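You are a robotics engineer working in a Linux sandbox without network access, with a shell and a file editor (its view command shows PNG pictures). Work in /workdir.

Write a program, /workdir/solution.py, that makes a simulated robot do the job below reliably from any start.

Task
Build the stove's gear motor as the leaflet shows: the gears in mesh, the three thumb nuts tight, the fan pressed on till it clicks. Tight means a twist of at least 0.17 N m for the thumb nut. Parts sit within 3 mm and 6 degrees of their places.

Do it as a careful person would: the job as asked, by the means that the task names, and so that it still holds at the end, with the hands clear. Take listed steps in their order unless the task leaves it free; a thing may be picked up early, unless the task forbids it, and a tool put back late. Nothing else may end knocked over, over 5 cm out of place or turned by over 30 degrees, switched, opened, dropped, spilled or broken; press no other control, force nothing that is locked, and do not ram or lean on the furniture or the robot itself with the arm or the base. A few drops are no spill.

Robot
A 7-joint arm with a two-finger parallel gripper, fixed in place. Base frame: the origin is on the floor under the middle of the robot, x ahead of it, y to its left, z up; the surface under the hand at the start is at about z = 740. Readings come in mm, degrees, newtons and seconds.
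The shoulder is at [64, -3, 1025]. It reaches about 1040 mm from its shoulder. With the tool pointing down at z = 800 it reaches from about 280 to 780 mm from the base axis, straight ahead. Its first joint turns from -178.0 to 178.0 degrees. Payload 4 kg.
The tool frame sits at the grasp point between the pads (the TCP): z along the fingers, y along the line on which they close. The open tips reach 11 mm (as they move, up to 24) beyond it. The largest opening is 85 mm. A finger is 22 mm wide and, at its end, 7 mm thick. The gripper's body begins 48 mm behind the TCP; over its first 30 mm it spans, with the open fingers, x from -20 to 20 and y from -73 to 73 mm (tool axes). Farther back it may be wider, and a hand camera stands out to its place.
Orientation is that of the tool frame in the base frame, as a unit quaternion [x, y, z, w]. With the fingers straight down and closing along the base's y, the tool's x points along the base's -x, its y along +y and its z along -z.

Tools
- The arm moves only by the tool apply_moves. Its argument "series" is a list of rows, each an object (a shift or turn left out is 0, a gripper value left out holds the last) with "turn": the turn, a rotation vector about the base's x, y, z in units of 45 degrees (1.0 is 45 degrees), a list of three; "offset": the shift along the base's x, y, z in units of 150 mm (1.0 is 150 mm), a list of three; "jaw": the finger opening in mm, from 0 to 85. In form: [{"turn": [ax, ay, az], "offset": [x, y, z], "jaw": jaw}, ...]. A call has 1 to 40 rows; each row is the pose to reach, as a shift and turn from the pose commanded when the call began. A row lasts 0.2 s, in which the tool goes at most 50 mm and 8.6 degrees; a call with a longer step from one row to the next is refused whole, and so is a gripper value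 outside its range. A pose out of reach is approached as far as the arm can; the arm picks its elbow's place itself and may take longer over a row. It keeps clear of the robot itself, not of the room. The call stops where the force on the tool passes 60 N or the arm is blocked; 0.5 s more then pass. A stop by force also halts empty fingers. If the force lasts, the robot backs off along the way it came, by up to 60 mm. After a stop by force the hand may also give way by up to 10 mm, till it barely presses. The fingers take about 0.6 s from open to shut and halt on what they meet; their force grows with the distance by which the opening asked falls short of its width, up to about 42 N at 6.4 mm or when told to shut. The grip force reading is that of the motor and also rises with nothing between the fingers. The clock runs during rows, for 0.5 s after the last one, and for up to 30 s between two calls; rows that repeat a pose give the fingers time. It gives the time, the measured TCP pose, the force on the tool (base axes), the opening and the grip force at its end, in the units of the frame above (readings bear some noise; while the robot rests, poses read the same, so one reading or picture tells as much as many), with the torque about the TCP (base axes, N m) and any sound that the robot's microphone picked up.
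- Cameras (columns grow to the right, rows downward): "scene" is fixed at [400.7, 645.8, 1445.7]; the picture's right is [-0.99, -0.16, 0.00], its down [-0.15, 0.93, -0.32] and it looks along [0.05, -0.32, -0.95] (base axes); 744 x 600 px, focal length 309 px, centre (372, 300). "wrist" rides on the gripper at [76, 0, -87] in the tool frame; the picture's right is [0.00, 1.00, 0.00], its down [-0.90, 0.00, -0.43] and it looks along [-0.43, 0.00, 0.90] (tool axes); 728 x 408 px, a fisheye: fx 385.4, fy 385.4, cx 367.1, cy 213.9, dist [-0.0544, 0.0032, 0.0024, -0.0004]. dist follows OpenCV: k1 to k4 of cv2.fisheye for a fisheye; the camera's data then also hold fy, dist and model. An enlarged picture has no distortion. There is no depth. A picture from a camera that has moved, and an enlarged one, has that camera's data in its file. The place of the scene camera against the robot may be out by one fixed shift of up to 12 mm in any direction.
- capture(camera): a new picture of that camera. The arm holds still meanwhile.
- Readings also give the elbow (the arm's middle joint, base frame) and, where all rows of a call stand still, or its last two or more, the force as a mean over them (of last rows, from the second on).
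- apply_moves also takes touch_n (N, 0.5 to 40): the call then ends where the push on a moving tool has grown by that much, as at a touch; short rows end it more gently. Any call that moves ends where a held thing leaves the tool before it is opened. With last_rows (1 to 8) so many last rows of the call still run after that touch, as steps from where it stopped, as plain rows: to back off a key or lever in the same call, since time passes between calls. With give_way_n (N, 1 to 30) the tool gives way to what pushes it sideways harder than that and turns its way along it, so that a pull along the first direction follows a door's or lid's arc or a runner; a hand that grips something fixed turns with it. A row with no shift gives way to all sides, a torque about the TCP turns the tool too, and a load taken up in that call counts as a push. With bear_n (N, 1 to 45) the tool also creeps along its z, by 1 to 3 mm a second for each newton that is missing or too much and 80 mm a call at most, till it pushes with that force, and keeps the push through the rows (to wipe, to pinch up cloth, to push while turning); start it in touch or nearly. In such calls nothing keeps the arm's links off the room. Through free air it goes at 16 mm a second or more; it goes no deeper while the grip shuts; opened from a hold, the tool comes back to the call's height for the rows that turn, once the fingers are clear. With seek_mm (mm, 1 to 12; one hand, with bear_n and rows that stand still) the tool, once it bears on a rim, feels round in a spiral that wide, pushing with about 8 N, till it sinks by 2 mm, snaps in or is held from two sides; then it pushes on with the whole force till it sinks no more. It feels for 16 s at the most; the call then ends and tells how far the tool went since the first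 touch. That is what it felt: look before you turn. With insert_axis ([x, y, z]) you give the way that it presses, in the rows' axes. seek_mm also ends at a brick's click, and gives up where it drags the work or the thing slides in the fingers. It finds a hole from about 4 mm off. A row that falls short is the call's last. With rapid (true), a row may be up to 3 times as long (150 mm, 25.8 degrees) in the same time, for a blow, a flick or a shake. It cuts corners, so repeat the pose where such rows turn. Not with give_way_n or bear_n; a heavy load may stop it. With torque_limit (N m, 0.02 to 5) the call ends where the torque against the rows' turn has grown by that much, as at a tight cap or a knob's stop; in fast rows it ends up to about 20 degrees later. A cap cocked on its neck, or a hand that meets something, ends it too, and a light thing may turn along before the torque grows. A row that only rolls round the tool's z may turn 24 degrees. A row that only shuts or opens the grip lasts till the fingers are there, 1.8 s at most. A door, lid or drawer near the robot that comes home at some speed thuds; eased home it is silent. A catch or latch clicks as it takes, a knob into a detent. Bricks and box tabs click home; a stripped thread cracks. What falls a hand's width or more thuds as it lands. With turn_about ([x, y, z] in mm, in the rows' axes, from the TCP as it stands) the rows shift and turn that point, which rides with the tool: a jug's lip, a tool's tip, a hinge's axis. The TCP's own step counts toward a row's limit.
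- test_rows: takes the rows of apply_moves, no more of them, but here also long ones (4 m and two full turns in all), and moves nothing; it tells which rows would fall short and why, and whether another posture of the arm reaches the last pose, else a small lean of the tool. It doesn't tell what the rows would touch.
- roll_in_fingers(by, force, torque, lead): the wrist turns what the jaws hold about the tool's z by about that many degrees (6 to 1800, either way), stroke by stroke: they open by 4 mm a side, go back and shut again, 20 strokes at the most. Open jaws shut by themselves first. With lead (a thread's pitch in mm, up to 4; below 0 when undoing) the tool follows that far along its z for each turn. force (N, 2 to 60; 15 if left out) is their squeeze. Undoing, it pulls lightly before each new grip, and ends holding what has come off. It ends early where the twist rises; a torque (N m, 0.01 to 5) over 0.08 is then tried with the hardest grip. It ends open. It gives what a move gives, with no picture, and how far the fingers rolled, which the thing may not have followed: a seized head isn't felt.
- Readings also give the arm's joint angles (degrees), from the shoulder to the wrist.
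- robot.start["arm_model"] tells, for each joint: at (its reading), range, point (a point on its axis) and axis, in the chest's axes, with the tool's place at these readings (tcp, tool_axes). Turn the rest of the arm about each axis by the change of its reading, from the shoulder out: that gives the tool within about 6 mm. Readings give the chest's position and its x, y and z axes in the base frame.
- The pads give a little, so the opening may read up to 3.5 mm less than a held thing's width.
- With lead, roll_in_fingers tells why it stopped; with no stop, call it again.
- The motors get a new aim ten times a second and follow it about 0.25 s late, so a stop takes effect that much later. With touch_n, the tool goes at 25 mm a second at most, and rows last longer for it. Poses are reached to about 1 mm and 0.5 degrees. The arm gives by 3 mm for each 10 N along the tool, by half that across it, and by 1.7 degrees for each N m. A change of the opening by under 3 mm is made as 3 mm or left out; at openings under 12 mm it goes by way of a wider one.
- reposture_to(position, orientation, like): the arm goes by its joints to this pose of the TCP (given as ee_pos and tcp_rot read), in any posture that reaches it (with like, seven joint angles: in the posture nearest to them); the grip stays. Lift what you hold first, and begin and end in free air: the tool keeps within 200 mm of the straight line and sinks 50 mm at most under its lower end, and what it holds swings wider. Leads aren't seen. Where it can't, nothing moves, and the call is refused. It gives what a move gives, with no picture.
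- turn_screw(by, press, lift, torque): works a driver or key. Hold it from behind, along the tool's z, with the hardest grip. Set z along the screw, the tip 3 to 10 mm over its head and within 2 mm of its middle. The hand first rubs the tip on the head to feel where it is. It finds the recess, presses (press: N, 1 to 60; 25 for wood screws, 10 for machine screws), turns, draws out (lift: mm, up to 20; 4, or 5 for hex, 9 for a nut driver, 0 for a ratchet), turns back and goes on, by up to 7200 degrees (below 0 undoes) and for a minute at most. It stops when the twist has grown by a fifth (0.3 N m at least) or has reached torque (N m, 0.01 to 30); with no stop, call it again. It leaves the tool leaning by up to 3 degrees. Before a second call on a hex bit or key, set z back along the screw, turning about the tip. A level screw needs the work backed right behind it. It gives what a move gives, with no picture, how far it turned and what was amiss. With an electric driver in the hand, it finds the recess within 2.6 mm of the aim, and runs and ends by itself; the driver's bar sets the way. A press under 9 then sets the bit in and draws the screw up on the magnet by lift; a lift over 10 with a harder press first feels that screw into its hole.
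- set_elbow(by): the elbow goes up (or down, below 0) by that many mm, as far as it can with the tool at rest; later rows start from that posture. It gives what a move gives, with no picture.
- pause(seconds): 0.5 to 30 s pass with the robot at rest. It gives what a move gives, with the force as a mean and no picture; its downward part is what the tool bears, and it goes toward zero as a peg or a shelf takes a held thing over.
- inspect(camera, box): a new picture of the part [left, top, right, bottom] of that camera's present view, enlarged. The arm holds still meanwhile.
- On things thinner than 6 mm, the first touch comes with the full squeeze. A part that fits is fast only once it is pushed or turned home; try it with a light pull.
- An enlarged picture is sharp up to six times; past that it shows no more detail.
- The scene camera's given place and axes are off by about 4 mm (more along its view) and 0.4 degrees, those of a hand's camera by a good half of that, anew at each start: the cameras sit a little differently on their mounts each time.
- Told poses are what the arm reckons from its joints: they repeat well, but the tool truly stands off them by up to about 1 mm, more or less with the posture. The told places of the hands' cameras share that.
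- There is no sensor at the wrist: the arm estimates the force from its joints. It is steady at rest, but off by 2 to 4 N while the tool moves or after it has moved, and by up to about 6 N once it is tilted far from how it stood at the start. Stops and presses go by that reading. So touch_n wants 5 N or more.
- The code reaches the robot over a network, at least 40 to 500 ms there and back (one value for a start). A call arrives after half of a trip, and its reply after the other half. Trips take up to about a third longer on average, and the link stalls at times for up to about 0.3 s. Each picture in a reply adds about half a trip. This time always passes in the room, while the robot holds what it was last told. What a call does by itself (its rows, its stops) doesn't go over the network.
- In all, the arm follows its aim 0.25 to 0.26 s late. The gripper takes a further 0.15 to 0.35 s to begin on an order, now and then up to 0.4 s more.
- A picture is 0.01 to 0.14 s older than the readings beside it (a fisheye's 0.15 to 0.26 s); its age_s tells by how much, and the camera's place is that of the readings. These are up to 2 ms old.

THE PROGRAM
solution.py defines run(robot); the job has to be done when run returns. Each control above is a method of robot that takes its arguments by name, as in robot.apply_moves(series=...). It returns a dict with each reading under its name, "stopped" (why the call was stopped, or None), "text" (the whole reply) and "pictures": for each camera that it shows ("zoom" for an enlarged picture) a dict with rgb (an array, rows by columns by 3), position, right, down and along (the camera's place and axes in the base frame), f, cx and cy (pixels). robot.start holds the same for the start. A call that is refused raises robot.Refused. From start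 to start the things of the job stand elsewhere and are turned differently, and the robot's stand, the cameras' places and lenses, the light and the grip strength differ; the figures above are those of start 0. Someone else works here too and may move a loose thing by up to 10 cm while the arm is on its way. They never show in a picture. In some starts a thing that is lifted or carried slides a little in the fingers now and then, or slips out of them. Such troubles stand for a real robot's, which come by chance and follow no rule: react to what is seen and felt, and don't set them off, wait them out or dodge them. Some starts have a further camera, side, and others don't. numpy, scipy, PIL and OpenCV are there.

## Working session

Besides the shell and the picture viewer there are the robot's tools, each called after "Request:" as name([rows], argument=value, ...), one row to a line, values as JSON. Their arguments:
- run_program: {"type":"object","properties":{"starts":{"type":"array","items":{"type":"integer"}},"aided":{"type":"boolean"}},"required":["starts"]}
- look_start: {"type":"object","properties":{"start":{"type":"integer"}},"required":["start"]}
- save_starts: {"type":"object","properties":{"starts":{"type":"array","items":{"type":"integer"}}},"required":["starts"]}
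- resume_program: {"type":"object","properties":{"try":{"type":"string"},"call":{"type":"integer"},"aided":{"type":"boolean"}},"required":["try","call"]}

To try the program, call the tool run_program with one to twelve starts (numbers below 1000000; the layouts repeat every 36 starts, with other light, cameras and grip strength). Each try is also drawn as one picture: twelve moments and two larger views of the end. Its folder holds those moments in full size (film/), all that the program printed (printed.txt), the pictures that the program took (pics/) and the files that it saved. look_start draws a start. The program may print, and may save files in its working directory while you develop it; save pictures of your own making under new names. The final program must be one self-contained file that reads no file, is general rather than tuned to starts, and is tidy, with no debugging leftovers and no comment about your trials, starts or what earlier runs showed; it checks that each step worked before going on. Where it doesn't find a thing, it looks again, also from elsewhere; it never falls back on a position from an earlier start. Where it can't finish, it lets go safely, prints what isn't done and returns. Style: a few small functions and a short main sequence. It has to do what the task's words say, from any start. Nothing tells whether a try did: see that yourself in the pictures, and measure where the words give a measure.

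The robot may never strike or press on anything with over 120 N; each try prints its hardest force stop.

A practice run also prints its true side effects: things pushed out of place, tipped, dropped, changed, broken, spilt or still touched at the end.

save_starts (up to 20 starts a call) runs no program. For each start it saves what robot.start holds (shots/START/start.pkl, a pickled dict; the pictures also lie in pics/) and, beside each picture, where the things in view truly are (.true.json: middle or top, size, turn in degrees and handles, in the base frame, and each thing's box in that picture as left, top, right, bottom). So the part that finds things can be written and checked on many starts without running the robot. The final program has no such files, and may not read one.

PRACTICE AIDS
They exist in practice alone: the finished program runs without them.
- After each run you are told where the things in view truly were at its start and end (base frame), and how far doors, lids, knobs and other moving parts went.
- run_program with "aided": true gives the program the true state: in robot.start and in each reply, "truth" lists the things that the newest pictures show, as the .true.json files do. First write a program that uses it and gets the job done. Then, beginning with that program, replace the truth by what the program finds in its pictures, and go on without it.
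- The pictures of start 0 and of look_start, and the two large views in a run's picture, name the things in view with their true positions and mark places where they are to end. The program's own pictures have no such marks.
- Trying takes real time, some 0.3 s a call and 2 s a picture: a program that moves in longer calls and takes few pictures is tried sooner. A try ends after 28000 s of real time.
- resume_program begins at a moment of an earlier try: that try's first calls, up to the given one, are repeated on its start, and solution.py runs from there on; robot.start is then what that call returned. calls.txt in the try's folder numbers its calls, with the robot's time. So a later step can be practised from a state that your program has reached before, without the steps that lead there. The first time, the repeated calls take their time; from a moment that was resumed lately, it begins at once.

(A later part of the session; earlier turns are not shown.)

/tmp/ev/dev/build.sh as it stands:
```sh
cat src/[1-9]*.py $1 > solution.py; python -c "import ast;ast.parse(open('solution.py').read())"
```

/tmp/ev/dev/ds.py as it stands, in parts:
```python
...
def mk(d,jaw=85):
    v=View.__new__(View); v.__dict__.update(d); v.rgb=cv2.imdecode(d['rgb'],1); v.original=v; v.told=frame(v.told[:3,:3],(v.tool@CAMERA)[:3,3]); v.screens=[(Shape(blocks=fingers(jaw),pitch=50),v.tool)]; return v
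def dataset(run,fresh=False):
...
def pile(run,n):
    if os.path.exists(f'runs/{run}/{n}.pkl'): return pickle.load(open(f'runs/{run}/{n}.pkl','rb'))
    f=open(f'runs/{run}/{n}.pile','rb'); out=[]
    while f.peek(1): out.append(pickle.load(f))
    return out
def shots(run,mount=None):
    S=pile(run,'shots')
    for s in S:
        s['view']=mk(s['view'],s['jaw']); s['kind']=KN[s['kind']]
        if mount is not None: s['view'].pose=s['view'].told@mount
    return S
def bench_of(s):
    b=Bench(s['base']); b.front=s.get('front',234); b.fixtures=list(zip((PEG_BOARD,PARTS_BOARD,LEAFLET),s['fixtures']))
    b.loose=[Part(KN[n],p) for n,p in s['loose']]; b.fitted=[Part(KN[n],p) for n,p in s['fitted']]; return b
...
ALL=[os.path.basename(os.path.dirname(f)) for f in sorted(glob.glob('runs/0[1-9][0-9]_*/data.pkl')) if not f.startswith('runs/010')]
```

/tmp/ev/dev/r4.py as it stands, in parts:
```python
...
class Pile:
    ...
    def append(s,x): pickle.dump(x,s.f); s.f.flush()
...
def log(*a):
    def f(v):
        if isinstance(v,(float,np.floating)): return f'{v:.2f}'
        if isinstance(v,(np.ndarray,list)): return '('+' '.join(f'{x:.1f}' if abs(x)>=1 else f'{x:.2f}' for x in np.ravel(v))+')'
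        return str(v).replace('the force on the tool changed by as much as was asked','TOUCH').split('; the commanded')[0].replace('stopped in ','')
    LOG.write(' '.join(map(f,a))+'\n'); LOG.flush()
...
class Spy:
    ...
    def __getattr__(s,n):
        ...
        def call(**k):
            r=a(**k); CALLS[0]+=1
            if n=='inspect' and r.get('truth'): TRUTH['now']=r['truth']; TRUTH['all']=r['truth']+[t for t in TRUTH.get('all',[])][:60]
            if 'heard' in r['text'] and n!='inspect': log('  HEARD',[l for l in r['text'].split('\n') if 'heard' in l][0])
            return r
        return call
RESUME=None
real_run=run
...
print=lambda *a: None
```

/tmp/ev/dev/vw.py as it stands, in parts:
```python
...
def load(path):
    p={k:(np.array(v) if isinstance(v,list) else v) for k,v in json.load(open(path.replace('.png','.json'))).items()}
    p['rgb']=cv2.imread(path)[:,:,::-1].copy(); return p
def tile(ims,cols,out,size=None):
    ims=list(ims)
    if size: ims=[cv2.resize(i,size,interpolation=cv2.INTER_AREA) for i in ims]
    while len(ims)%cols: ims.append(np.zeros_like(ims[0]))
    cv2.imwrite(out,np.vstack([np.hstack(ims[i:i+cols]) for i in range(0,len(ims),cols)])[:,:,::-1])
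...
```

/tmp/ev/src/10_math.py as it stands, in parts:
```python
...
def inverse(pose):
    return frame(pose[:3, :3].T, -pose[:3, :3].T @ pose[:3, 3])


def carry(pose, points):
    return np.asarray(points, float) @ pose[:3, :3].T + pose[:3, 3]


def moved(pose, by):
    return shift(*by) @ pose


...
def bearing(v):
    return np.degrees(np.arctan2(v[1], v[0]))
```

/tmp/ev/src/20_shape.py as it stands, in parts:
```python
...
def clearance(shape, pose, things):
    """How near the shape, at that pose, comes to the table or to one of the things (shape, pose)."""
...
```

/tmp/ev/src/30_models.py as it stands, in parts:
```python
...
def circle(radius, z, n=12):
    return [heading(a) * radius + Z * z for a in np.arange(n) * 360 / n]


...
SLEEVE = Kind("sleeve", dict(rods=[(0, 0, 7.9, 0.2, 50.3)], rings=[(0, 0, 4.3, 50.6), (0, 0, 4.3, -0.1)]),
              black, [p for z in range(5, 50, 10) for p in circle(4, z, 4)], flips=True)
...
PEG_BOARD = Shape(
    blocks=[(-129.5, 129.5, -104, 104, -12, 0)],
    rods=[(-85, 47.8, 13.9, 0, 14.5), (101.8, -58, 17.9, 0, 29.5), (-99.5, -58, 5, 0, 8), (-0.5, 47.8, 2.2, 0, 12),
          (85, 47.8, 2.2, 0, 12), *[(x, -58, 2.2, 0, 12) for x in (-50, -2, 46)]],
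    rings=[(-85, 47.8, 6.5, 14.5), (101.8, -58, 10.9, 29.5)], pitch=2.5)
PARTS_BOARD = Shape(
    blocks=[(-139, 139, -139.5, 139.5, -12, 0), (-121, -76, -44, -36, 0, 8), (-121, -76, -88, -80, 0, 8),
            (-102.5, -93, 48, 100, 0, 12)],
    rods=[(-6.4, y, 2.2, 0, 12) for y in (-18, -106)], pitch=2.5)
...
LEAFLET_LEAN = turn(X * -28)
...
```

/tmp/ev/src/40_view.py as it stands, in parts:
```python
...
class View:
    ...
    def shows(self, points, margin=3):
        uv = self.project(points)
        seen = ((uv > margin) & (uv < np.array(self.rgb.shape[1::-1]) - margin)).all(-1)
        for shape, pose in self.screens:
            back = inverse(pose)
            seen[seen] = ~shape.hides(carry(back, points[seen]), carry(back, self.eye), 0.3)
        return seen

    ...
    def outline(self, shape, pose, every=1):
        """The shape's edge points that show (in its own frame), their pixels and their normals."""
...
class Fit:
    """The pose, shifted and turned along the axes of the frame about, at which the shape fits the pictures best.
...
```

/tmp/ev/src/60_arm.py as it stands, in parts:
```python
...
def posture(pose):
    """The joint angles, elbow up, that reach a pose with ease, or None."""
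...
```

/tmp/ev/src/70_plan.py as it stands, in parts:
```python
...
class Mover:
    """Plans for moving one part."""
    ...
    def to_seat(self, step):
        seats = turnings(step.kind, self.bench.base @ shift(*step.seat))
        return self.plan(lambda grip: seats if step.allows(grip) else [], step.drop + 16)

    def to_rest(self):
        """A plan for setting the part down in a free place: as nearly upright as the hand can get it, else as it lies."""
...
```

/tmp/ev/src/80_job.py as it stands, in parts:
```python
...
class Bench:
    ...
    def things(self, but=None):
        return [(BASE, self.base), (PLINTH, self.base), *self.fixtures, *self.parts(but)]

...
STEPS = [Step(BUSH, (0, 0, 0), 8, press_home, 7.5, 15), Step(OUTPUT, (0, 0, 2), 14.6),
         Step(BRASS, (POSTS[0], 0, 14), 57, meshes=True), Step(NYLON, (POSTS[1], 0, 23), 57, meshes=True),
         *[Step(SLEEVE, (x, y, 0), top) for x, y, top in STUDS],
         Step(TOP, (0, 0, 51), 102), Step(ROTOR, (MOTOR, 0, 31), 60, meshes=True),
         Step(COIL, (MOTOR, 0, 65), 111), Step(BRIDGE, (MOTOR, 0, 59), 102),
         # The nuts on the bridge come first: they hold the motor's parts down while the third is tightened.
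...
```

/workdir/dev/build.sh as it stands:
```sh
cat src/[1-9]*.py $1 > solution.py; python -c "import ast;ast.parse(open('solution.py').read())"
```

```bash
cd /workdir; python - <<'E'
p='dev/r3.py'; s=open(p).read()
s=s.replace("            if 'heard' in r['text']","            if n!='inspect' and r['stopped'] and not any(w in r['stopped'] for w in ('as was asked','left the tool','twist')): log('  STOP call',CALLS[0],n,r['stopped'],'F',r['wrist_force'],'at',r['ee_pos'],'jaw',r['grip_width'],[f.name+':'+str(f.lineno) for f in traceback.extract_stack()[-6:-2]].__str__())\n            if 'heard' in r['text']")
open(p,'w').write(s)
E
sh dev/build.sh dev/r3.py; sed -i "s/^RESUME=None/RESUME='027_start95'/; s/^LAST=15/LAST=7/" solution.py; grep -n "^RESUME\|^LAST" solution.py; cat dev/r4.py | tail -50
```

```text
1635:RESUME='027_start95'
1643:LAST=7
        a=getattr(s.r,n)
        if n in('start','Refused'): return a
        def call(**k):
            r=a(**k); CALLS[0]+=1
            if n=='inspect' and r.get('truth'): TRUTH['now']=r['truth']; TRUTH['all']=r['truth']+[t for t in TRUTH.get('all',[])][:60]
            if 'heard' in r['text'] and n!='inspect': log('  HEARD',[l for l in r['text'].split('\n') if 'heard' in l][0])
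            return r
        return call
RESUME=None
real_run=run
def resumed(robot):
    robot.start['pictures']={'wrist':pickle.load(open('/workdir/shots/0/start.pkl','rb'))['pictures']['wrist']}
    arm=Arm(robot); S=pickle.load(open(f'/workdir/runs/{RESUME}/states.pkl','rb')); s=min(S,key=lambda s:abs(s['time']-arm.reply['time']))
    arm.mount=s['mount']; b=Bench(s['base']); b.fixtures=list(zip((PEG_BOARD,PARTS_BOARD,LEAFLET),s['fixtures'])); b.front=s['front']; b.slant=s['slant']; CALLS[0]=s['call']
    b.loose=[Part(KN[n],p) for n,p in s['loose']]; b.fitted=[Part(KN[n],p) for n,p in s['fitted']]; ARM[:]=arm,b; DATA['survey']=None
    for step in STEPS[len(b.fitted):LAST]: assemble(arm,b,step)
LAST=15
def run(robot):
    DATA['truth']=robot.start.get('truth')
    try: (resumed if RESUME else real_run)(Spy(robot))
    except Exception as e:
        log('Error',traceback.format_exc()[-500:].replace('; the commanded','')); print('FAILED',e)
    import resource; log('END cpu',time.process_time(),'MB',resource.getrusage(0).ru_maxrss//1024)

RNG=np.random.default_rng(); DROP=[0,0]
real_insert,real_assemble,real_room=insert,assemble,make_room
def insert(arm,bench,part,held,step,tool):
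    if DROP[0]:
        DROP[0]=0
        goal=moved(seat_for(step,bench.base,tool@held)@inverse(held),Z*(step.drop+13)); d=(arm.pose-goal)[:3,3]*(1,1,0)
        left=min(np.linalg.norm(d),RNG.uniform(0,110)); g=moved(goal,unit(d)*left+RNG.normal(0,1.5,3)*(1,1,0))
        g=moved(g,Z*bench.lift_needed((arm.jaw,),part,held,TABLE+35)(g))
        if posture(g) is not None:
            bring(arm,bench,part,held,g); arm.grip(arm.jaw+6); log('  LET FALL',part.kind.name,left,carry(inverse(bench.base),carry(arm.pose@held,part.kind.middle)))
            raise Trouble('let fall')
    return real_insert(arm,bench,part,held,step,tool)
class GiveUp(Exception): pass
def make_room(arm,bench,part):
    try: real_room(arm,bench,part)
    except Trouble as t:
        DROP[1]+='no way' in str(t)
        if DROP[1]>1: raise GiveUp(t)
        raise
def assemble(arm,bench,step):
    DROP[:]=RNG.random()<0.55,0
    try: real_assemble(arm,bench,step)
    except (Trouble,GiveUp) as t:
        log('GAVE UP',t,[(p.kind.name,carry(inverse(bench.base),p.middle).round().tolist(),round(tilt(p.pose))) for p in bench.loose if p.kind is step.kind]); pickle.dump(state(arm,bench),open(f'gaveup{STEPS.index(step)}.pkl','wb'))
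        if step.kind not in (SLEEVE,NUT): raise Trouble(str(t))
print=lambda *a: None
```

Request:
resume_program(try="027_start95", call=415, aided=true)

```text
start 95: the program ran to its end; ended at 1366 s after 299 calls; force stops 0; side effects: none; picture: runs/028_start95/film.png
truly, at the start (base frame, mm): flanged bush middle [502.0, 583.0, 747.0], turned -137.0 degrees; output gear middle [233.0, 500.0, 792.0], turned 161.0 degrees; brass gear middle [317.0, 395.0, 770.0], turned 22.0 degrees; nylon gear middle [462.0, 270.0, 753.0], turned 89.0 degrees; spacer sleeve middle [364.0, 311.0, 765.0], turned 134.0 degrees; spacer sleeve middle [370.0, 236.0, 765.0], turned -15.0 degrees; spacer sleeve middle [561.0, 553.0, 765.0], turned 45.0 degrees; motor rotor middle [559.0, 239.0, 780.0], turned 139.0 degrees; top plate middle [911.0, 177.0, 775.0], turned -55.0 degrees; motor coil middle [499.0, 164.0, 754.0], turned 68.0 degrees; bearing bridge middle [938.0, -32.0, 759.0], turned 133.0 degrees; thumb nut middle [741.0, -106.0, 747.0], turned 85.0 degrees; thumb nut middle [590.0, 129.0, 747.0], turned 166.0 degrees; thumb nut middle [644.0, 189.0, 747.0], turned 86.0 degrees; cooling fan middle [682.0, 74.0, 750.0], turned 164.0 degrees
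truly, at the end (base frame, mm): output gear middle [577.0, 357.0, 806.0], turned 86.0 degrees; brass gear middle [602.0, 331.0, 796.0], turned -53.0 degrees; nylon gear middle [628.0, 306.0, 801.0], turned 96.0 degrees; spacer sleeve middle [546.0, 387.0, 789.0], turned 89.0 degrees; spacer sleeve middle [683.0, 313.0, 789.0], turned -26.0 degrees; spacer sleeve middle [460.0, 436.0, 748.0], turned -27.0 degrees; motor rotor middle [547.0, 212.0, 780.0], turned 139.0 degrees; top plate middle [911.0, 177.0, 775.0], turned -55.0 degrees; motor coil middle [499.0, 164.0, 754.0], turned 68.0 degrees; bearing bridge middle [938.0, -32.0, 759.0], turned 133.0 degrees; thumb nut middle [741.0, -106.0, 747.0], turned 85.0 degrees; thumb nut middle [590.0, 129.0, 747.0], turned 166.0 degrees; thumb nut middle [630.0, 156.0, 747.0], turned 176.0 degrees; cooling fan middle [682.0, 74.0, 750.0], turned 164.0 degrees; peg board middle [296.0, 486.0, 761.0], turned -46.0 degrees; gear motor leaflet middle [848.0, 569.0, 873.0], turned -44.0 degrees
the fingers met something at the sleeve; looking again
the fingers met something at the sleeve; looking again
the fingers met something at the sleeve; looking again
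the fingers met something at the sleeve; looking again
the fingers met something at the sleeve; looking again
the fingers met something at the sleeve; looking again
the fingers met something at the sleeve; looking again
the fingers met something at the sleeve; looking again
the fingers met something at the sleeve; looking again
the fingers met something at the sleeve; looking again
the fingers met something at the sleeve; looking again
the fingers met something at the sleeve; looking again
the fingers met something at the sleeve; looking again
the fingers met something at the sleeve; looking again
FAILED the sleeve could not be put in
```

```bash
cd /workdir; cut -c1-220 runs/028_start95/log.txt | head -24; cat /tmp/ev/view/o?.txt | cut -c1-250
```

```text
== step 6 sleeve t 789.00 call 416
 push sleeve (490.8 542.8 767.0) (471.9 472.3 767.0)
 found sleeve 0.87 at (460.5 436.2 747.9) tilt 90.07 [err 0 0 -0 t90]
pick sleeve grip (0.00 0.00 30.0) -67.50 share (0.77 0.90 0.83 0.88) moved 0.48 tilt 90.17 z 748.05
TROUBLE the fingers met something at the sleeve jaw 24.30 at (465.4 445.5 778.4) t 855.10
 found sleeve 0.83 at (460.2 436.2 747.5) tilt 89.95 [err 0 0 -0 t90]
pick sleeve grip (0.00 0.00 30.0) -67.50 share (0.76 0.87 0.81 0.83) moved 0.35 tilt 89.73 z 747.53
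TROUBLE the fingers met something at the sleeve jaw 23.60 at (464.9 446.1 778.4) t 890.60
 found sleeve 0.83 at (460.4 436.1 747.2) tilt 90.24 [err 0 0 -1 t90]
pick sleeve grip (0.00 0.00 30.0) -67.50 share (0.77 0.79 0.80 0.86) moved 0.84 tilt 89.73 z 747.55
TROUBLE the fingers met something at the sleeve jaw 23.90 at (465.5 446.3 778.4) t 928.90
 found sleeve 0.85 at (460.2 435.8 747.1) tilt 90.33 [err 0 -0 -1 t90]
pick sleeve grip (0.00 0.00 30.0) -67.50 share (0.76 0.88 0.85 0.84) moved 0.68 tilt 90.64 z 747.83
TROUBLE the fingers met something at the sleeve jaw 23.60 at (464.7 446.5 778.2) t 964.30
 found sleeve 0.84 at (460.3 436.2 747.6) tilt 89.61 [err 0 0 -0 t90]
pick sleeve grip (0.00 0.00 30.0) -67.50 share (0.75 0.88 0.79 0.82) moved 0.55 tilt 90.03 z 747.94
TROUBLE the fingers met something at the sleeve jaw 23.90 at (465.3 445.1 778.3) t 1005.90
 found sleeve 0.84 at (460.1 436.0 747.6) tilt 89.79 [err 0 -0 -0 t90]
pick sleeve grip (0.00 0.00 30.0) -67.50 share (0.74 0.80 0.85 0.87) moved 0.43 tilt 89.79 z 747.54
TROUBLE the fingers met something at the sleeve jaw 23.60 at (465.0 445.6 778.4) t 1041.70
 found sleeve 0.85 at (460.3 435.9 747.8) tilt 89.59 [err 0 -0 -0 t90]
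pick sleeve grip (0.00 0.00 30.0) -67.50 share (0.74 0.87 0.85 0.82) moved 0.46 tilt 89.78 z 747.53
TROUBLE the fingers met something at the sleeve jaw 24.30 at (465.7 445.9 778.1) t 1080.50
 found sleeve 0.85 at (460.3 436.2 747.2) tilt 89.88 [err 0 0 -1 t90]
011_start0 15 56s sp [16, 0]
011_start13 15 102s sp [34, 0] low:brass gear 0.85/0.82/0.4 rej:sleeve 0.49/0.48 rej:sleeve 0.49/0.34 rej:sleeve 0.54/0.45 rej:sleeve 0.49/0.33 rej:sleeve 0.54/0.44
011_start21 15 86s sp [35, 0] low:rotor 0.71/0.69/0.4
011_start27 15 169s sp [41, 26] MISS sleeve t64 FALSE sleeve 0.64 t86 near sleeve 6 low:nut 0.61/0.58/0.4 low:bush 0.57/0.54/0.8 rej:sleeve 0.50/0.32 rej:nylon gear 0.54/0.36 rej:sleeve 0.57/0.48
011_start31 15 119s sp [35, 0]
011_start4 15 79s sp [18, 0]
012_start24 15 65s sp [15, 0] low:rotor 0.83/0.80/0.3
012_start8 15 90s sp [15, 0]
013_start3 15 73s sp [17, 0]
016_start18 15 70s sp [16, 0]
017_start40 15 69s sp [16, 0] low:nut 0.81/0.79/0.4
017_start45 15 82s sp [36, 0] rej:sleeve 0.47/0.41 rej:sleeve 0.56/0.43 rej:sleeve 0.54/0.43
017_start61 15 78s sp [16, 0]
017_start65 15 69s sp [18, 0] MISS output gear t111 FALSE output gear 0.65 t0 near brass gear 22 rej:output gear 0.58/0.48
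011_start10 15 173s sp [45, 1]
011_start2 15 59s sp [15, 0]
011_start22 15 131s sp [33, 0] FALSE bush 0.78 t0 near rotor 69 low:brass gear 0.87/0.86/0.2 rej:nylon gear 0.49/0.47
011_start29 15 223s sp [42, 27] low:output gear 0.51/0.46/0.6 rej:sleeve 0.53/0.38
011_start35 15 84s sp [25, 0]
011_start7 15 78s sp [18, 0]
012_start5 15 71s sp [16, 0]
013_start12 15 78s sp [16, 0]
013_start8 15 83s sp [15, 0]
017_start38 15 71s sp [15, 0]
017_start43 15 79s sp [18, 0]
017_start46 15 102s sp [45, 1] rej:sleeve 0.49/0.38 rej:sleeve 0.49/0.37
```

```bash
cd /workdir; ls runs/028_start95/film runs/028_start95/pics | head -30; cat > /tmp/t.py <<'E'
exec(open('dev/ds.py').read())
S=shots('028_start95'); s=S[0]; b=bench_of(s['state'])
part=[p for p in b.loose if p.kind is SLEEVE][0]
m=Mover(b,part); g,st,en=m.to_seat(STEPS[6]) or m.to_rest()
print(g.point,g.lean,g.aside,st, posture(st))
for sh,p in b.things(part): 
    c=clearance(g.hand,moved(st,Z*100),[(sh,moved(p,Z*100))])
    if c<30: print(sh.low,sh.high,p[:3,3],c)
print(carry(inverse(b.base),part.middle))
a=pile('028_start95','again')[1]; V=[mk(v) for v in a['views']]
tile([s['view'].rgb]+[v.rgb for v in V],4,'view/a.png',(480,480))
E
python /tmp/t.py
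```

```text
runs/028_start95/film:
00_0s.png
01_46s.png
02_83s.png
03_171s.png
04_243s.png
05_340s.png
06_466s.png
07_639s.png
08_828s.png
09_1022s.png
10_1196s.png
11_1366s.png

runs/028_start95/pics:
476_zoom.json
476_zoom.png
480_zoom.json
480_zoom.png
484_zoom.json
484_zoom.png
488_zoom.json
488_zoom.png
496_zoom.json
496_zoom.png
501_zoom.json
501_zoom.png
505_zoom.json
505_zoom.png
509_zoom.json
[ 0.  0. 30.] -67.5 -6 [[  0.43   0.89  -0.18 463.77]
 [  0.82  -0.46  -0.34 442.52]
 [ -0.38   0.    -0.92 769.17]
 [  0.     0.     0.     1.  ]] [50.07 76.04  0.   27.11  4.79 98.91 12.23]
[-129.5 -104.   -12. ] [129.5 104.   29.5] [320.44 513.87 752.  ] 3.848006650409303
[-139.08  -26.08  -16.06]
```

View /workdir/view/a.png

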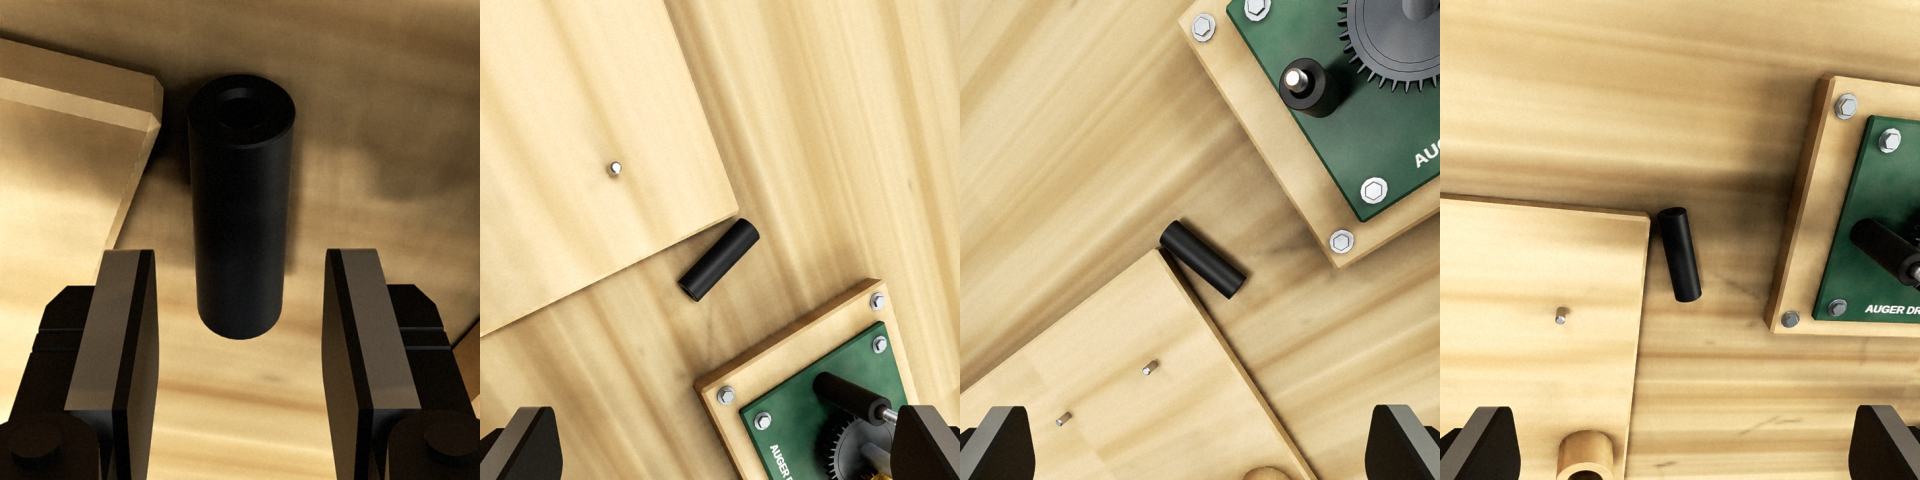

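View /workdir/runs/028_start95/film.png

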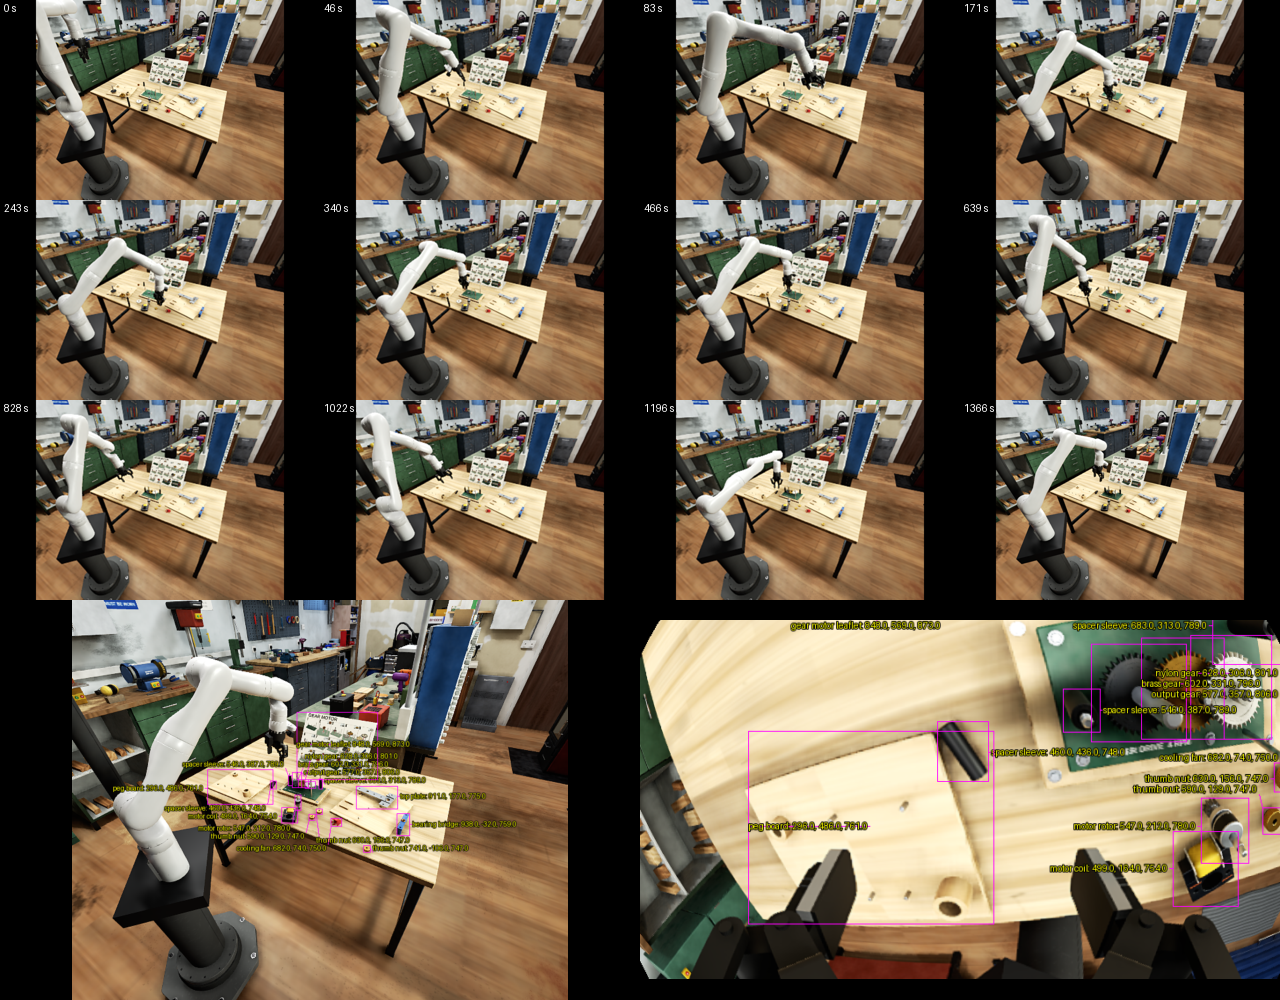

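```bash
cd /workdir; cat > dev/t38.py <<'E'
"fixture errors"
exec(open('dev/ds.py').read())
def truth_of(run):
    s=int(run.split('start')[1])%36; T={}
    for f in glob.glob(f'shots/{s}/pics/*.true.json'):
        d=json.load(open(f)); d=d if isinstance(d,list) else d.get('things',d)
        for t in d: T[t['name']]=t
    return T
if __name__=='__main__' and sys.argv[0].endswith('t38.py'):
  for run in ALL:
    f=f'runs/{run}/fix3.pkl'
    if os.path.exists(f): P=pickle.load(open(f,'rb'))[0]
    elif os.path.exists(f'runs/{run}/states.pkl'): P=pickle.load(open(f'runs/{run}/states.pkl','rb'))[0]['fixtures']
    else: continue
    T=truth_of(run); o=[]
    for n,p in zip(('peg board','parts board','gear motor leaflet'),P):
        t=T.get(n)
        if t: o.append(np.round(carry(inverse(p if 'board' in n else p@inverse(LEAFLET_LEAN)),np.array(t.get('centre',t.get('middle')),float))[:2]).astype(int).tolist())
        else: o.append(None)
    print(run,*o)
E
python dev/t38.py | paste - - 
```

```text
011_start0 [-1, -1] None None	011_start10 [0, 0] None None
011_start13 [-1, -1] None None	011_start2 [-1, 0] None None
011_start21 [0, -1] None None	011_start22 [0, -1] None None
011_start27 None None None	011_start29 None [-2, 0] None
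011_start31 [-1, 0] None None	011_start35 None None None
011_start4 None None None	011_start7 None None None
012_start24 None None None	012_start5 None None None
012_start8 None [0, 0] None	013_start12 None None None
013_start3 None None None	013_start8 None [0, 0] None
016_start18 None None None	017_start38 [0, 0] None None
017_start40 None None None	017_start43 None None None
017_start45 [1, 0] None None	017_start46 [-1, 0] None None
017_start61 [0, 0] None None	017_start62 None None None
017_start65 None [1, 1] None	019_start40 None None None
020_start45 [1, 0] None None	020_start48 None None None
020_start51 [-1, 0] None None	020_start55 None [1, -1] None
020_start63 None None None	020_start65 None [1, 0] None
020_start71 None None None	021_start46 [0, 0] None None
021_start49 [-1, -1] None None	021_start56 None None None
021_start57 [0, -2] None None	021_start62 None None None
021_start64 [0, -1] None None	021_start67 [0, -1] None None
021_start68 None None None	026_start72 [-1, -1] None None
026_start73 None None None	026_start74 [-1, -1] None None
026_start78 [0, -1] None None	026_start83 [-1, -1] None None
026_start85 [0, 0] None None	026_start86 [-1, -1] None None
026_start87 [0, 0] None None	027_start75 None None None
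027_start77 None None None	027_start80 None [-1, 1] None
027_start84 None None None	027_start90 None None None
027_start95 None None None	027_start96 None None None
027_start97 [0, 0] None None	
```

```bash
cd /workdir; cat > dev/t39.py <<'E'
"how well the boards' edges are borne out"
exec(open('dev/ds.py').read())
for run in ALL:
    D=dataset(run); f=f'runs/{run}/fix3.pkl'
    P=pickle.load(open(f,'rb'))[0] if os.path.exists(f) else pickle.load(open(f'runs/{run}/states.pkl','rb'))[0]['fixtures']
    o=[]
    for board,pose in zip((PEG_BOARD,PARTS_BOARD),P):
        V=[v for v in D['survey'] if v.shows(carry(pose,board.points)).mean()>0.2]
        F=Fit(V,board,pose,pose,[0.01]*6,(1,0.5)); o.append(f'{F.share:.2f}/{F.crosswise:.2f}')
    print(run,*o,flush=True)
E
cat > /tmp/t.py <<'E'
exec(open('dev/ds.py').read())
D=dataset('027_start95'); pose=pickle.load(open(f'runs/027_start95/states.pkl','rb'))[0]['fixtures'][0]
V=[v for v in D['survey'] if v.shows(carry(pose,PEG_BOARD.points)).mean()>0.2]; ims=[]
for v in V[:6]:
    im=v.rgb.copy()
    for u in v.outline(PEG_BOARD,pose)[1]: cv2.circle(im,tuple(int(x) for x in u),2,(0,255,0),-1)
    ims.append(im)
tile(ims,3,'view/a.png',(560,560)); print(pose[:3,3],bearing(pose[:3,0]))
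E
python /tmp/t.py; timeout 500 python dev/t39.py | paste - - - 
```

```text
[320.44 513.87 752.  ] -34.11348057418154
011_start0 0.59/0.49 0.57/0.48	011_start10 0.56/0.52 0.45/0.35	011_start13 0.50/0.45 0.53/0.39
011_start2 0.59/0.50 0.57/0.45	011_start21 0.53/0.46 0.52/0.44	011_start22 0.54/0.45 0.52/0.38
011_start27 0.43/0.39 0.48/0.39	011_start29 0.51/0.43 0.54/0.36	011_start31 0.50/0.44 0.51/0.40
011_start35 0.50/0.43 0.54/0.38	011_start4 0.52/0.42 0.52/0.44	011_start7 0.57/0.49 0.54/0.45
012_start24 0.61/0.49 0.55/0.49	012_start5 0.57/0.50 0.54/0.43	012_start8 0.50/0.37 0.53/0.43
013_start12 0.55/0.45 0.55/0.44	013_start3 0.54/0.44 0.53/0.42	013_start8 0.56/0.49 0.50/0.38
016_start18 0.57/0.48 0.49/0.37	017_start38 0.55/0.48 0.56/0.45	017_start40 0.56/0.49 0.57/0.48
017_start43 0.57/0.52 0.54/0.44	017_start45 0.53/0.41 0.51/0.45	017_start46 0.57/0.50 0.52/0.45
017_start61 0.50/0.42 0.59/0.44	017_start62 0.57/0.46 0.62/0.53	017_start65 0.55/0.47 0.56/0.48
019_start40 0.55/0.48 0.51/0.37	020_start45 0.56/0.46 0.47/0.36	020_start48 0.51/0.39 0.54/0.45
020_start51 0.50/0.45 0.50/0.40	020_start55 0.55/0.47 0.56/0.46	020_start63 0.60/0.50 0.59/0.48
020_start65 0.53/0.42 0.51/0.40	020_start71 0.55/0.49 0.53/0.44	021_start46 0.59/0.54 0.53/0.43
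021_start49 0.50/0.43 0.51/0.40	021_start56 0.57/0.54 0.56/0.50	021_start57 0.57/0.53 0.53/0.49
021_start62 0.56/0.44 0.59/0.48	021_start64 0.59/0.59 0.58/0.47	021_start67 0.56/0.52 0.62/0.49
021_start68 0.56/0.50 0.57/0.41	026_start72 0.62/0.53 0.57/0.48	026_start73 0.52/0.43 0.43/0.36
026_start74 0.51/0.42 0.52/0.41	026_start78 0.64/0.56 0.54/0.44	026_start83 0.56/0.45 0.52/0.41
026_start85 0.54/0.45 0.58/0.47	026_start86 0.58/0.50 0.54/0.46	026_start87 0.56/0.50 0.60/0.50
027_start75 0.56/0.46 0.46/0.32	027_start77 0.58/0.53 0.54/0.40	027_start80 0.52/0.41 0.62/0.51
027_start84 0.53/0.45 0.57/0.48	027_start90 0.51/0.45 0.45/0.34	027_start95 0.51/0.43 0.51/0.39
027_start96 0.65/0.55 0.56/0.48	027_start97 0.53/0.46 0.56/0.48	
```

View /workdir/view/a.png

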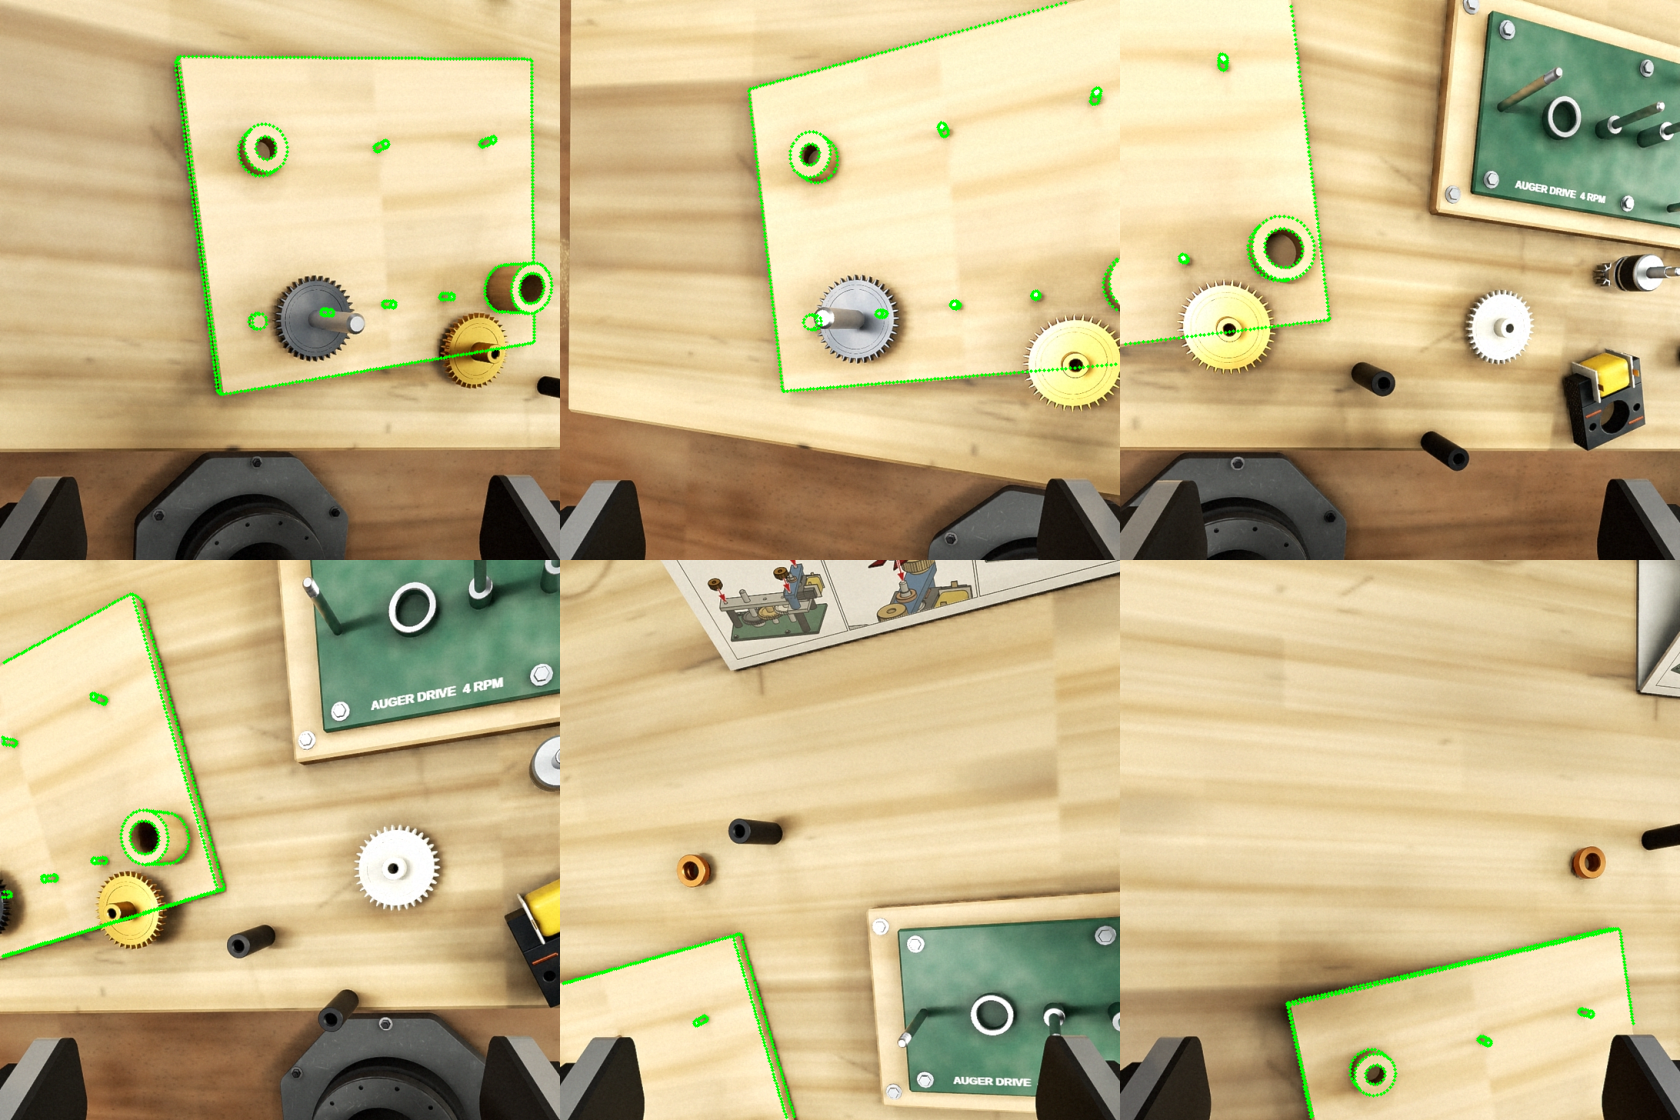

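```bash
cd /workdir; cat > dev/t40.py <<'E'
"do the fixtures move?"
exec(open('dev/ds.py').read())
for run in sys.argv[1].split(',') if len(sys.argv)>1 else [os.path.basename(os.path.dirname(f)) for f in sorted(glob.glob('runs/02*/shots.pile'))]:
    E=sorted(pile(run,'again')+pile(run,'shots'),key=lambda e:e['state']['time']); last={}; out=[]
    for e in E:
        for t in e['truth'] or []:
            if t['name'] in N: continue
            c=np.array(t['centre'],float)
            if t['name'] in last and np.linalg.norm(c-last[t['name']][0])>2.5: out.append(f"{t['name']} {c-last[t['name']][0]} calls {last[t['name']][1]}-{e['state']['call']}")
            last[t['name']]=c,e['state']['call']
    print(run,sorted(last) if len(sys.argv)>1 else '',out,flush=True)
E
python dev/t40.py 027_start95,028_start95; python dev/t40.py; grep -n "call\|LET FALL\|TROUBLE\|gone\|found" runs/027_start95/log.txt | sed -n 15,60p | cut -c1-150
```

```text
027_start95 ['gear motor leaflet', 'parts board', 'peg board'] ['peg board [-23. -28.   0.] calls 360-433']
028_start95 ['peg board'] []
021_start46  []
021_start49  []
021_start56  []
021_start57  []
021_start62  []
021_start64  []
021_start67  []
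021_start68  []
026_start72  []
026_start73  []
026_start74  []
026_start78  []
026_start83  []
026_start85  []
026_start86  []
026_start87  []
027_start75  []
027_start77  []
027_start80  []
027_start84  []
027_start90  []
027_start95  ['peg board [-23. -28.   0.] calls 360-433']
027_start96  ['gear motor leaflet [3. 2. 0.] calls 228-250']
027_start97  []
028_start95  []
16: found sleeve 0.89 at (369.5 235.4 765.3) tilt 0.00 [err -0 -1 0 t0]
20: found rotor 0.80 at (546.8 212.1 779.7) tilt 0.00 [err -0 0 -0 t0]
24: found nut 0.75 at (630.9 155.2 747.2) tilt 0.00 [err 1 -1 0 t0]
25:== step 0 bush t 272.60 call 146
27:  LET FALL bush 88.50 (-77.5 39.2 44.2)
28:TROUBLE let fall jaw 29.30 at (547.6 438.6 833.7) t 298.90
29: found bush 0.77 at (553.8 443.9 765.3) tilt 4.15 [err 1 -0 0 t0]
40:== step 1 output gear t 389.20 call 204
42:  LET FALL output gear 68.89 (-63.6 -26.9 107.7)
43:TROUBLE let fall jaw 18.10 at (513.0 382.2 887.2) t 414.60
44: found output gear 0.82 at (452.2 444.8 780.2) tilt 0.00 [err 0 -0 -1 t0]
50:== step 2 brass gear t 474.50 call 248
56:== step 3 nylon gear t 518.60 call 270
63:== step 4 sleeve t 563.50 call 293
65:  LET FALL sleeve 2.60 (-46.3 3.6 112.4)
66:TROUBLE let fall jaw 21.70 at (544.8 391.6 910.8) t 588.00
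68: found sleeve 0.79 at (480.4 504.0 747.5) tilt 90.09 [err 0 -0 -0 t90]
74:== step 5 sleeve t 673.50 call 356
77:  LET FALL sleeve 14.68 (98.4 34.4 140.2)
78:TROUBLE let fall jaw 21.70 at (668.7 309.7 938.2) t 697.60
80: found sleeve 0.76 at (672.7 304.5 789.3) tilt 0.00 [err 1 -1 0 t0]
86:== step 6 sleeve t 788.20 call 415
88: found sleeve 0.88 at (460.6 436.3 747.7) tilt 90.00 [err 1 0 -0 t90]
91: found sleeve 0.90 at (490.9 465.5 765.3) tilt 0.00 [err -0 -1 0 t180]
97:== step 7 top plate t 947.00 call 485
99:  LET FALL top plate 93.01 (126.1 27.6 133.0)
100:TROUBLE let fall jaw 47.10 at (701.3 199.5 904.5) t 981.90
101: found top plate 0.79 at (692.9 280.5 795.2) tilt 29.86 [err -218 104 20 t0]
107:== step 8 rotor t 1060.60 call 535
113:== step 9 coil t 1104.30 call 558
119:== step 10 bridge t 1149.10 call 577
122: found bridge 0.86 at (602.7 126.8 759.2) tilt 0.00 [err 1 -0 0 t0]
124:  LET FALL bridge 76.01 (142.4 -66.7 134.0)
125:TROUBLE let fall jaw 26.00 at (630.4 208.2 931.1) t 1238.90
126: found bridge 0.83 at (506.7 145.0 750.1) tilt 88.42 [err 1 0 0 t88]
128: found bridge 0.85 at (506.5 144.6 749.5) tilt 87.74 [err 1 -0 -1 t88]
131: found bridge 0.85 at (510.5 186.7 749.5) tilt 87.25 [err -0 -0 -0 t88]
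134: found bridge 0.85 at (514.7 183.5 749.6) tilt 88.00 [err -0 -1 -0 t88]
137: found bridge 0.86 at (515.5 181.9 749.6) tilt 87.41 [err 0 -0 -0 t88]
140: found bridge 0.86 at (513.0 184.8 749.8) tilt 87.93 [err -0 -0 -0 t88]
143: found bridge 0.87 at (514.8 184.0 749.4) tilt 87.94 [err -0 -0 -1 t88]
146: found bridge 0.87 at (523.1 172.9 759.2) tilt 0.00 [err 0 -0 0 t0]
152:== step 11 nut t 1746.20 call 829
154:  LET FALL nut 61.49 (153.1 -81.7 122.2)
155:TROUBLE let fall jaw 30.40 at (627.1 190.0 907.2) t 1770.00
156: gone nut 0.73 6.09
```

```bash
cd /workdir; sed -n 119,150p runs/027_start95/log.txt | cut -c1-170; grep -n "call\|LET FALL\|TROUBLE\|gone\|found\|push\|set down" runs/027_start96/log.txt | sed -n 17,34p | cut -c1-150; cat /tmp/ev/view/o?.txt | grep "MISS\|FALSE" | cut -c1-200
```

```text
== step 10 bridge t 1149.10 call 577
pick bridge grip (0.00 0.00 30.5) 52.50 share (0.72 0.91 0.87 0.89) moved 0.27 tilt 0.00 z 740.00
 set down (602.0 127.2 759.4) tilt 0.10 off 0.39 None
 found bridge 0.86 at (602.7 126.8 759.2) tilt 0.00 [err 1 -0 0 t0]
pick bridge grip (0.00 0.00 30.5) 0.00 share (0.81 0.79 0.87 0.93) moved 0.42 tilt 0.00 z 740.00
  LET FALL bridge 76.01 (142.4 -66.7 134.0)
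TROUBLE let fall jaw 26.00 at (630.4 208.2 931.1) t 1238.90
 found bridge 0.83 at (506.7 145.0 750.1) tilt 88.42 [err 1 0 0 t88]
 doubt bridge
 found bridge 0.85 at (506.5 144.6 749.5) tilt 87.74 [err 1 -0 -1 t88]
pick bridge grip (0.00 44.0 7.0) -60.00 share (0.84 0.88 0.78 0.89) moved 0.81 tilt 87.85 z 748.84
 set down (517.5 184.2 762.8) tilt 0.07 off -3.39 None
 found bridge 0.85 at (510.5 186.7 749.5) tilt 87.25 [err -0 -0 -0 t88]
pick bridge grip (0.00 44.0 7.0) -60.00 share (0.85 0.86 0.83 0.87) moved 0.54 tilt 87.33 z 749.00
 set down (517.2 183.4 763.2) tilt 0.15 off -3.49 None
 found bridge 0.85 at (514.7 183.5 749.6) tilt 88.00 [err -0 -1 -0 t88]
pick bridge grip (0.00 44.0 7.0) -60.00 share (0.83 0.89 0.82 0.85) moved 0.63 tilt 87.93 z 749.33
 set down (517.8 182.5 762.5) tilt 0.34 off -3.39 None
 found bridge 0.86 at (515.5 181.9 749.6) tilt 87.41 [err 0 -0 -0 t88]
pick bridge grip (0.00 44.0 7.0) -60.00 share (0.84 0.88 0.82 0.87) moved 0.32 tilt 87.50 z 748.85
 set down (517.4 183.0 762.3) tilt 0.36 off -3.69 None
 found bridge 0.86 at (513.0 184.8 749.8) tilt 87.93 [err -0 -0 -0 t88]
pick bridge grip (0.00 44.0 7.0) -60.00 share (0.83 0.86 0.84 0.85) moved 0.41 tilt 87.83 z 748.82
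 set down (517.9 184.0 762.8) tilt 0.39 off -3.29 None
 found bridge 0.87 at (514.8 184.0 749.4) tilt 87.94 [err -0 -0 -1 t88]
pick bridge grip (0.00 44.0 7.0) -60.00 share (0.83 0.89 0.84 0.87) moved 0.45 tilt 87.79 z 748.86
 set down (517.4 184.0 762.8) tilt 0.18 off -3.49 None
 found bridge 0.87 at (523.1 172.9 759.2) tilt 0.00 [err 0 -0 0 t0]
pick bridge grip (0.00 0.00 30.5) 0.00 share (0.88 0.88 0.84 0.88) moved 0.30 tilt 0.00 z 740.00
 sight share 0.79 0.86 slid (-0.47 0.18 -0.06) (0.00 -0.41 0.08) host (0.67 0.33 0.00)
  above off (-0.03 -0.30 45.9) F 0.60 jaw 19.90 stops so far: 1, the hardest at 60 N
  lowered off (-0.31 0.12 0.07) F 5.60 jaw 19.90 stops so far: 1, the hardest at 60 N
20: found brass gear 0.80 at (560.2 396.6 757.8) tilt 0.00 [err 0 1 -0 t0]
21:== step 0 bush t 261.00 call 115
23:  LET FALL bush 88.04 (-86.4 11.4 44.1)
24:TROUBLE let fall jaw 30.40 at (382.5 426.2 834.0) t 291.90
25: found bush 0.78 at (361.1 446.5 750.5) tilt 67.58 [err 0 0 -1 t68]
27: set down (362.2 509.8 759.5) tilt 0.13 off 0.18 None
28: found bush 0.80 at (362.3 510.2 759.2) tilt 0.00 [err 0 1 0 t0]
37:  pushed (0.50 -0.04 -0.01) 51.30 None 
39:== step 1 output gear t 466.20 call 204
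45:== step 2 brass gear t 513.40 call 224
47:  LET FALL brass gear 69.49 (50.4 66.8 87.8)
48:TROUBLE let fall jaw 20.00 at (518.8 368.5 877.6) t 539.50
49: found brass gear 0.76 at (615.2 455.2 757.8) tilt 0.00 [err 0 0 -0 t0]
55:== step 3 nylon gear t 611.40 call 269
57:  LET FALL nylon gear 16.17 (60.0 -6.7 83.0)
58:TROUBLE let fall jaw 19.70 at (473.7 310.1 875.8) t 642.60
60: found nylon gear 0.76 at (387.1 234.3 753.2) tilt 0.00 [err 0 0 0 t0]
66:== step 4 sleeve t 745.00 call 326
011_start27 15 169s sp [41, 26] MISS sleeve t64 FALSE sleeve 0.64 t86 near sleeve 6 low:nut 0.61/0.58/0.4 low:bush 0.57/0.54/0.8 rej:sleeve 0.50/0.32 rej:nylon gear 0.54/0.36 rej:sleeve 0.57/0.48
017_start65 15 69s sp [18, 0] MISS output gear t111 FALSE output gear 0.65 t0 near brass gear 22 rej:output gear 0.58/0.48
011_start22 15 131s sp [33, 0] FALSE bush 0.78 t0 near rotor 69 low:brass gear 0.87/0.86/0.2 rej:nylon gear 0.49/0.47
```

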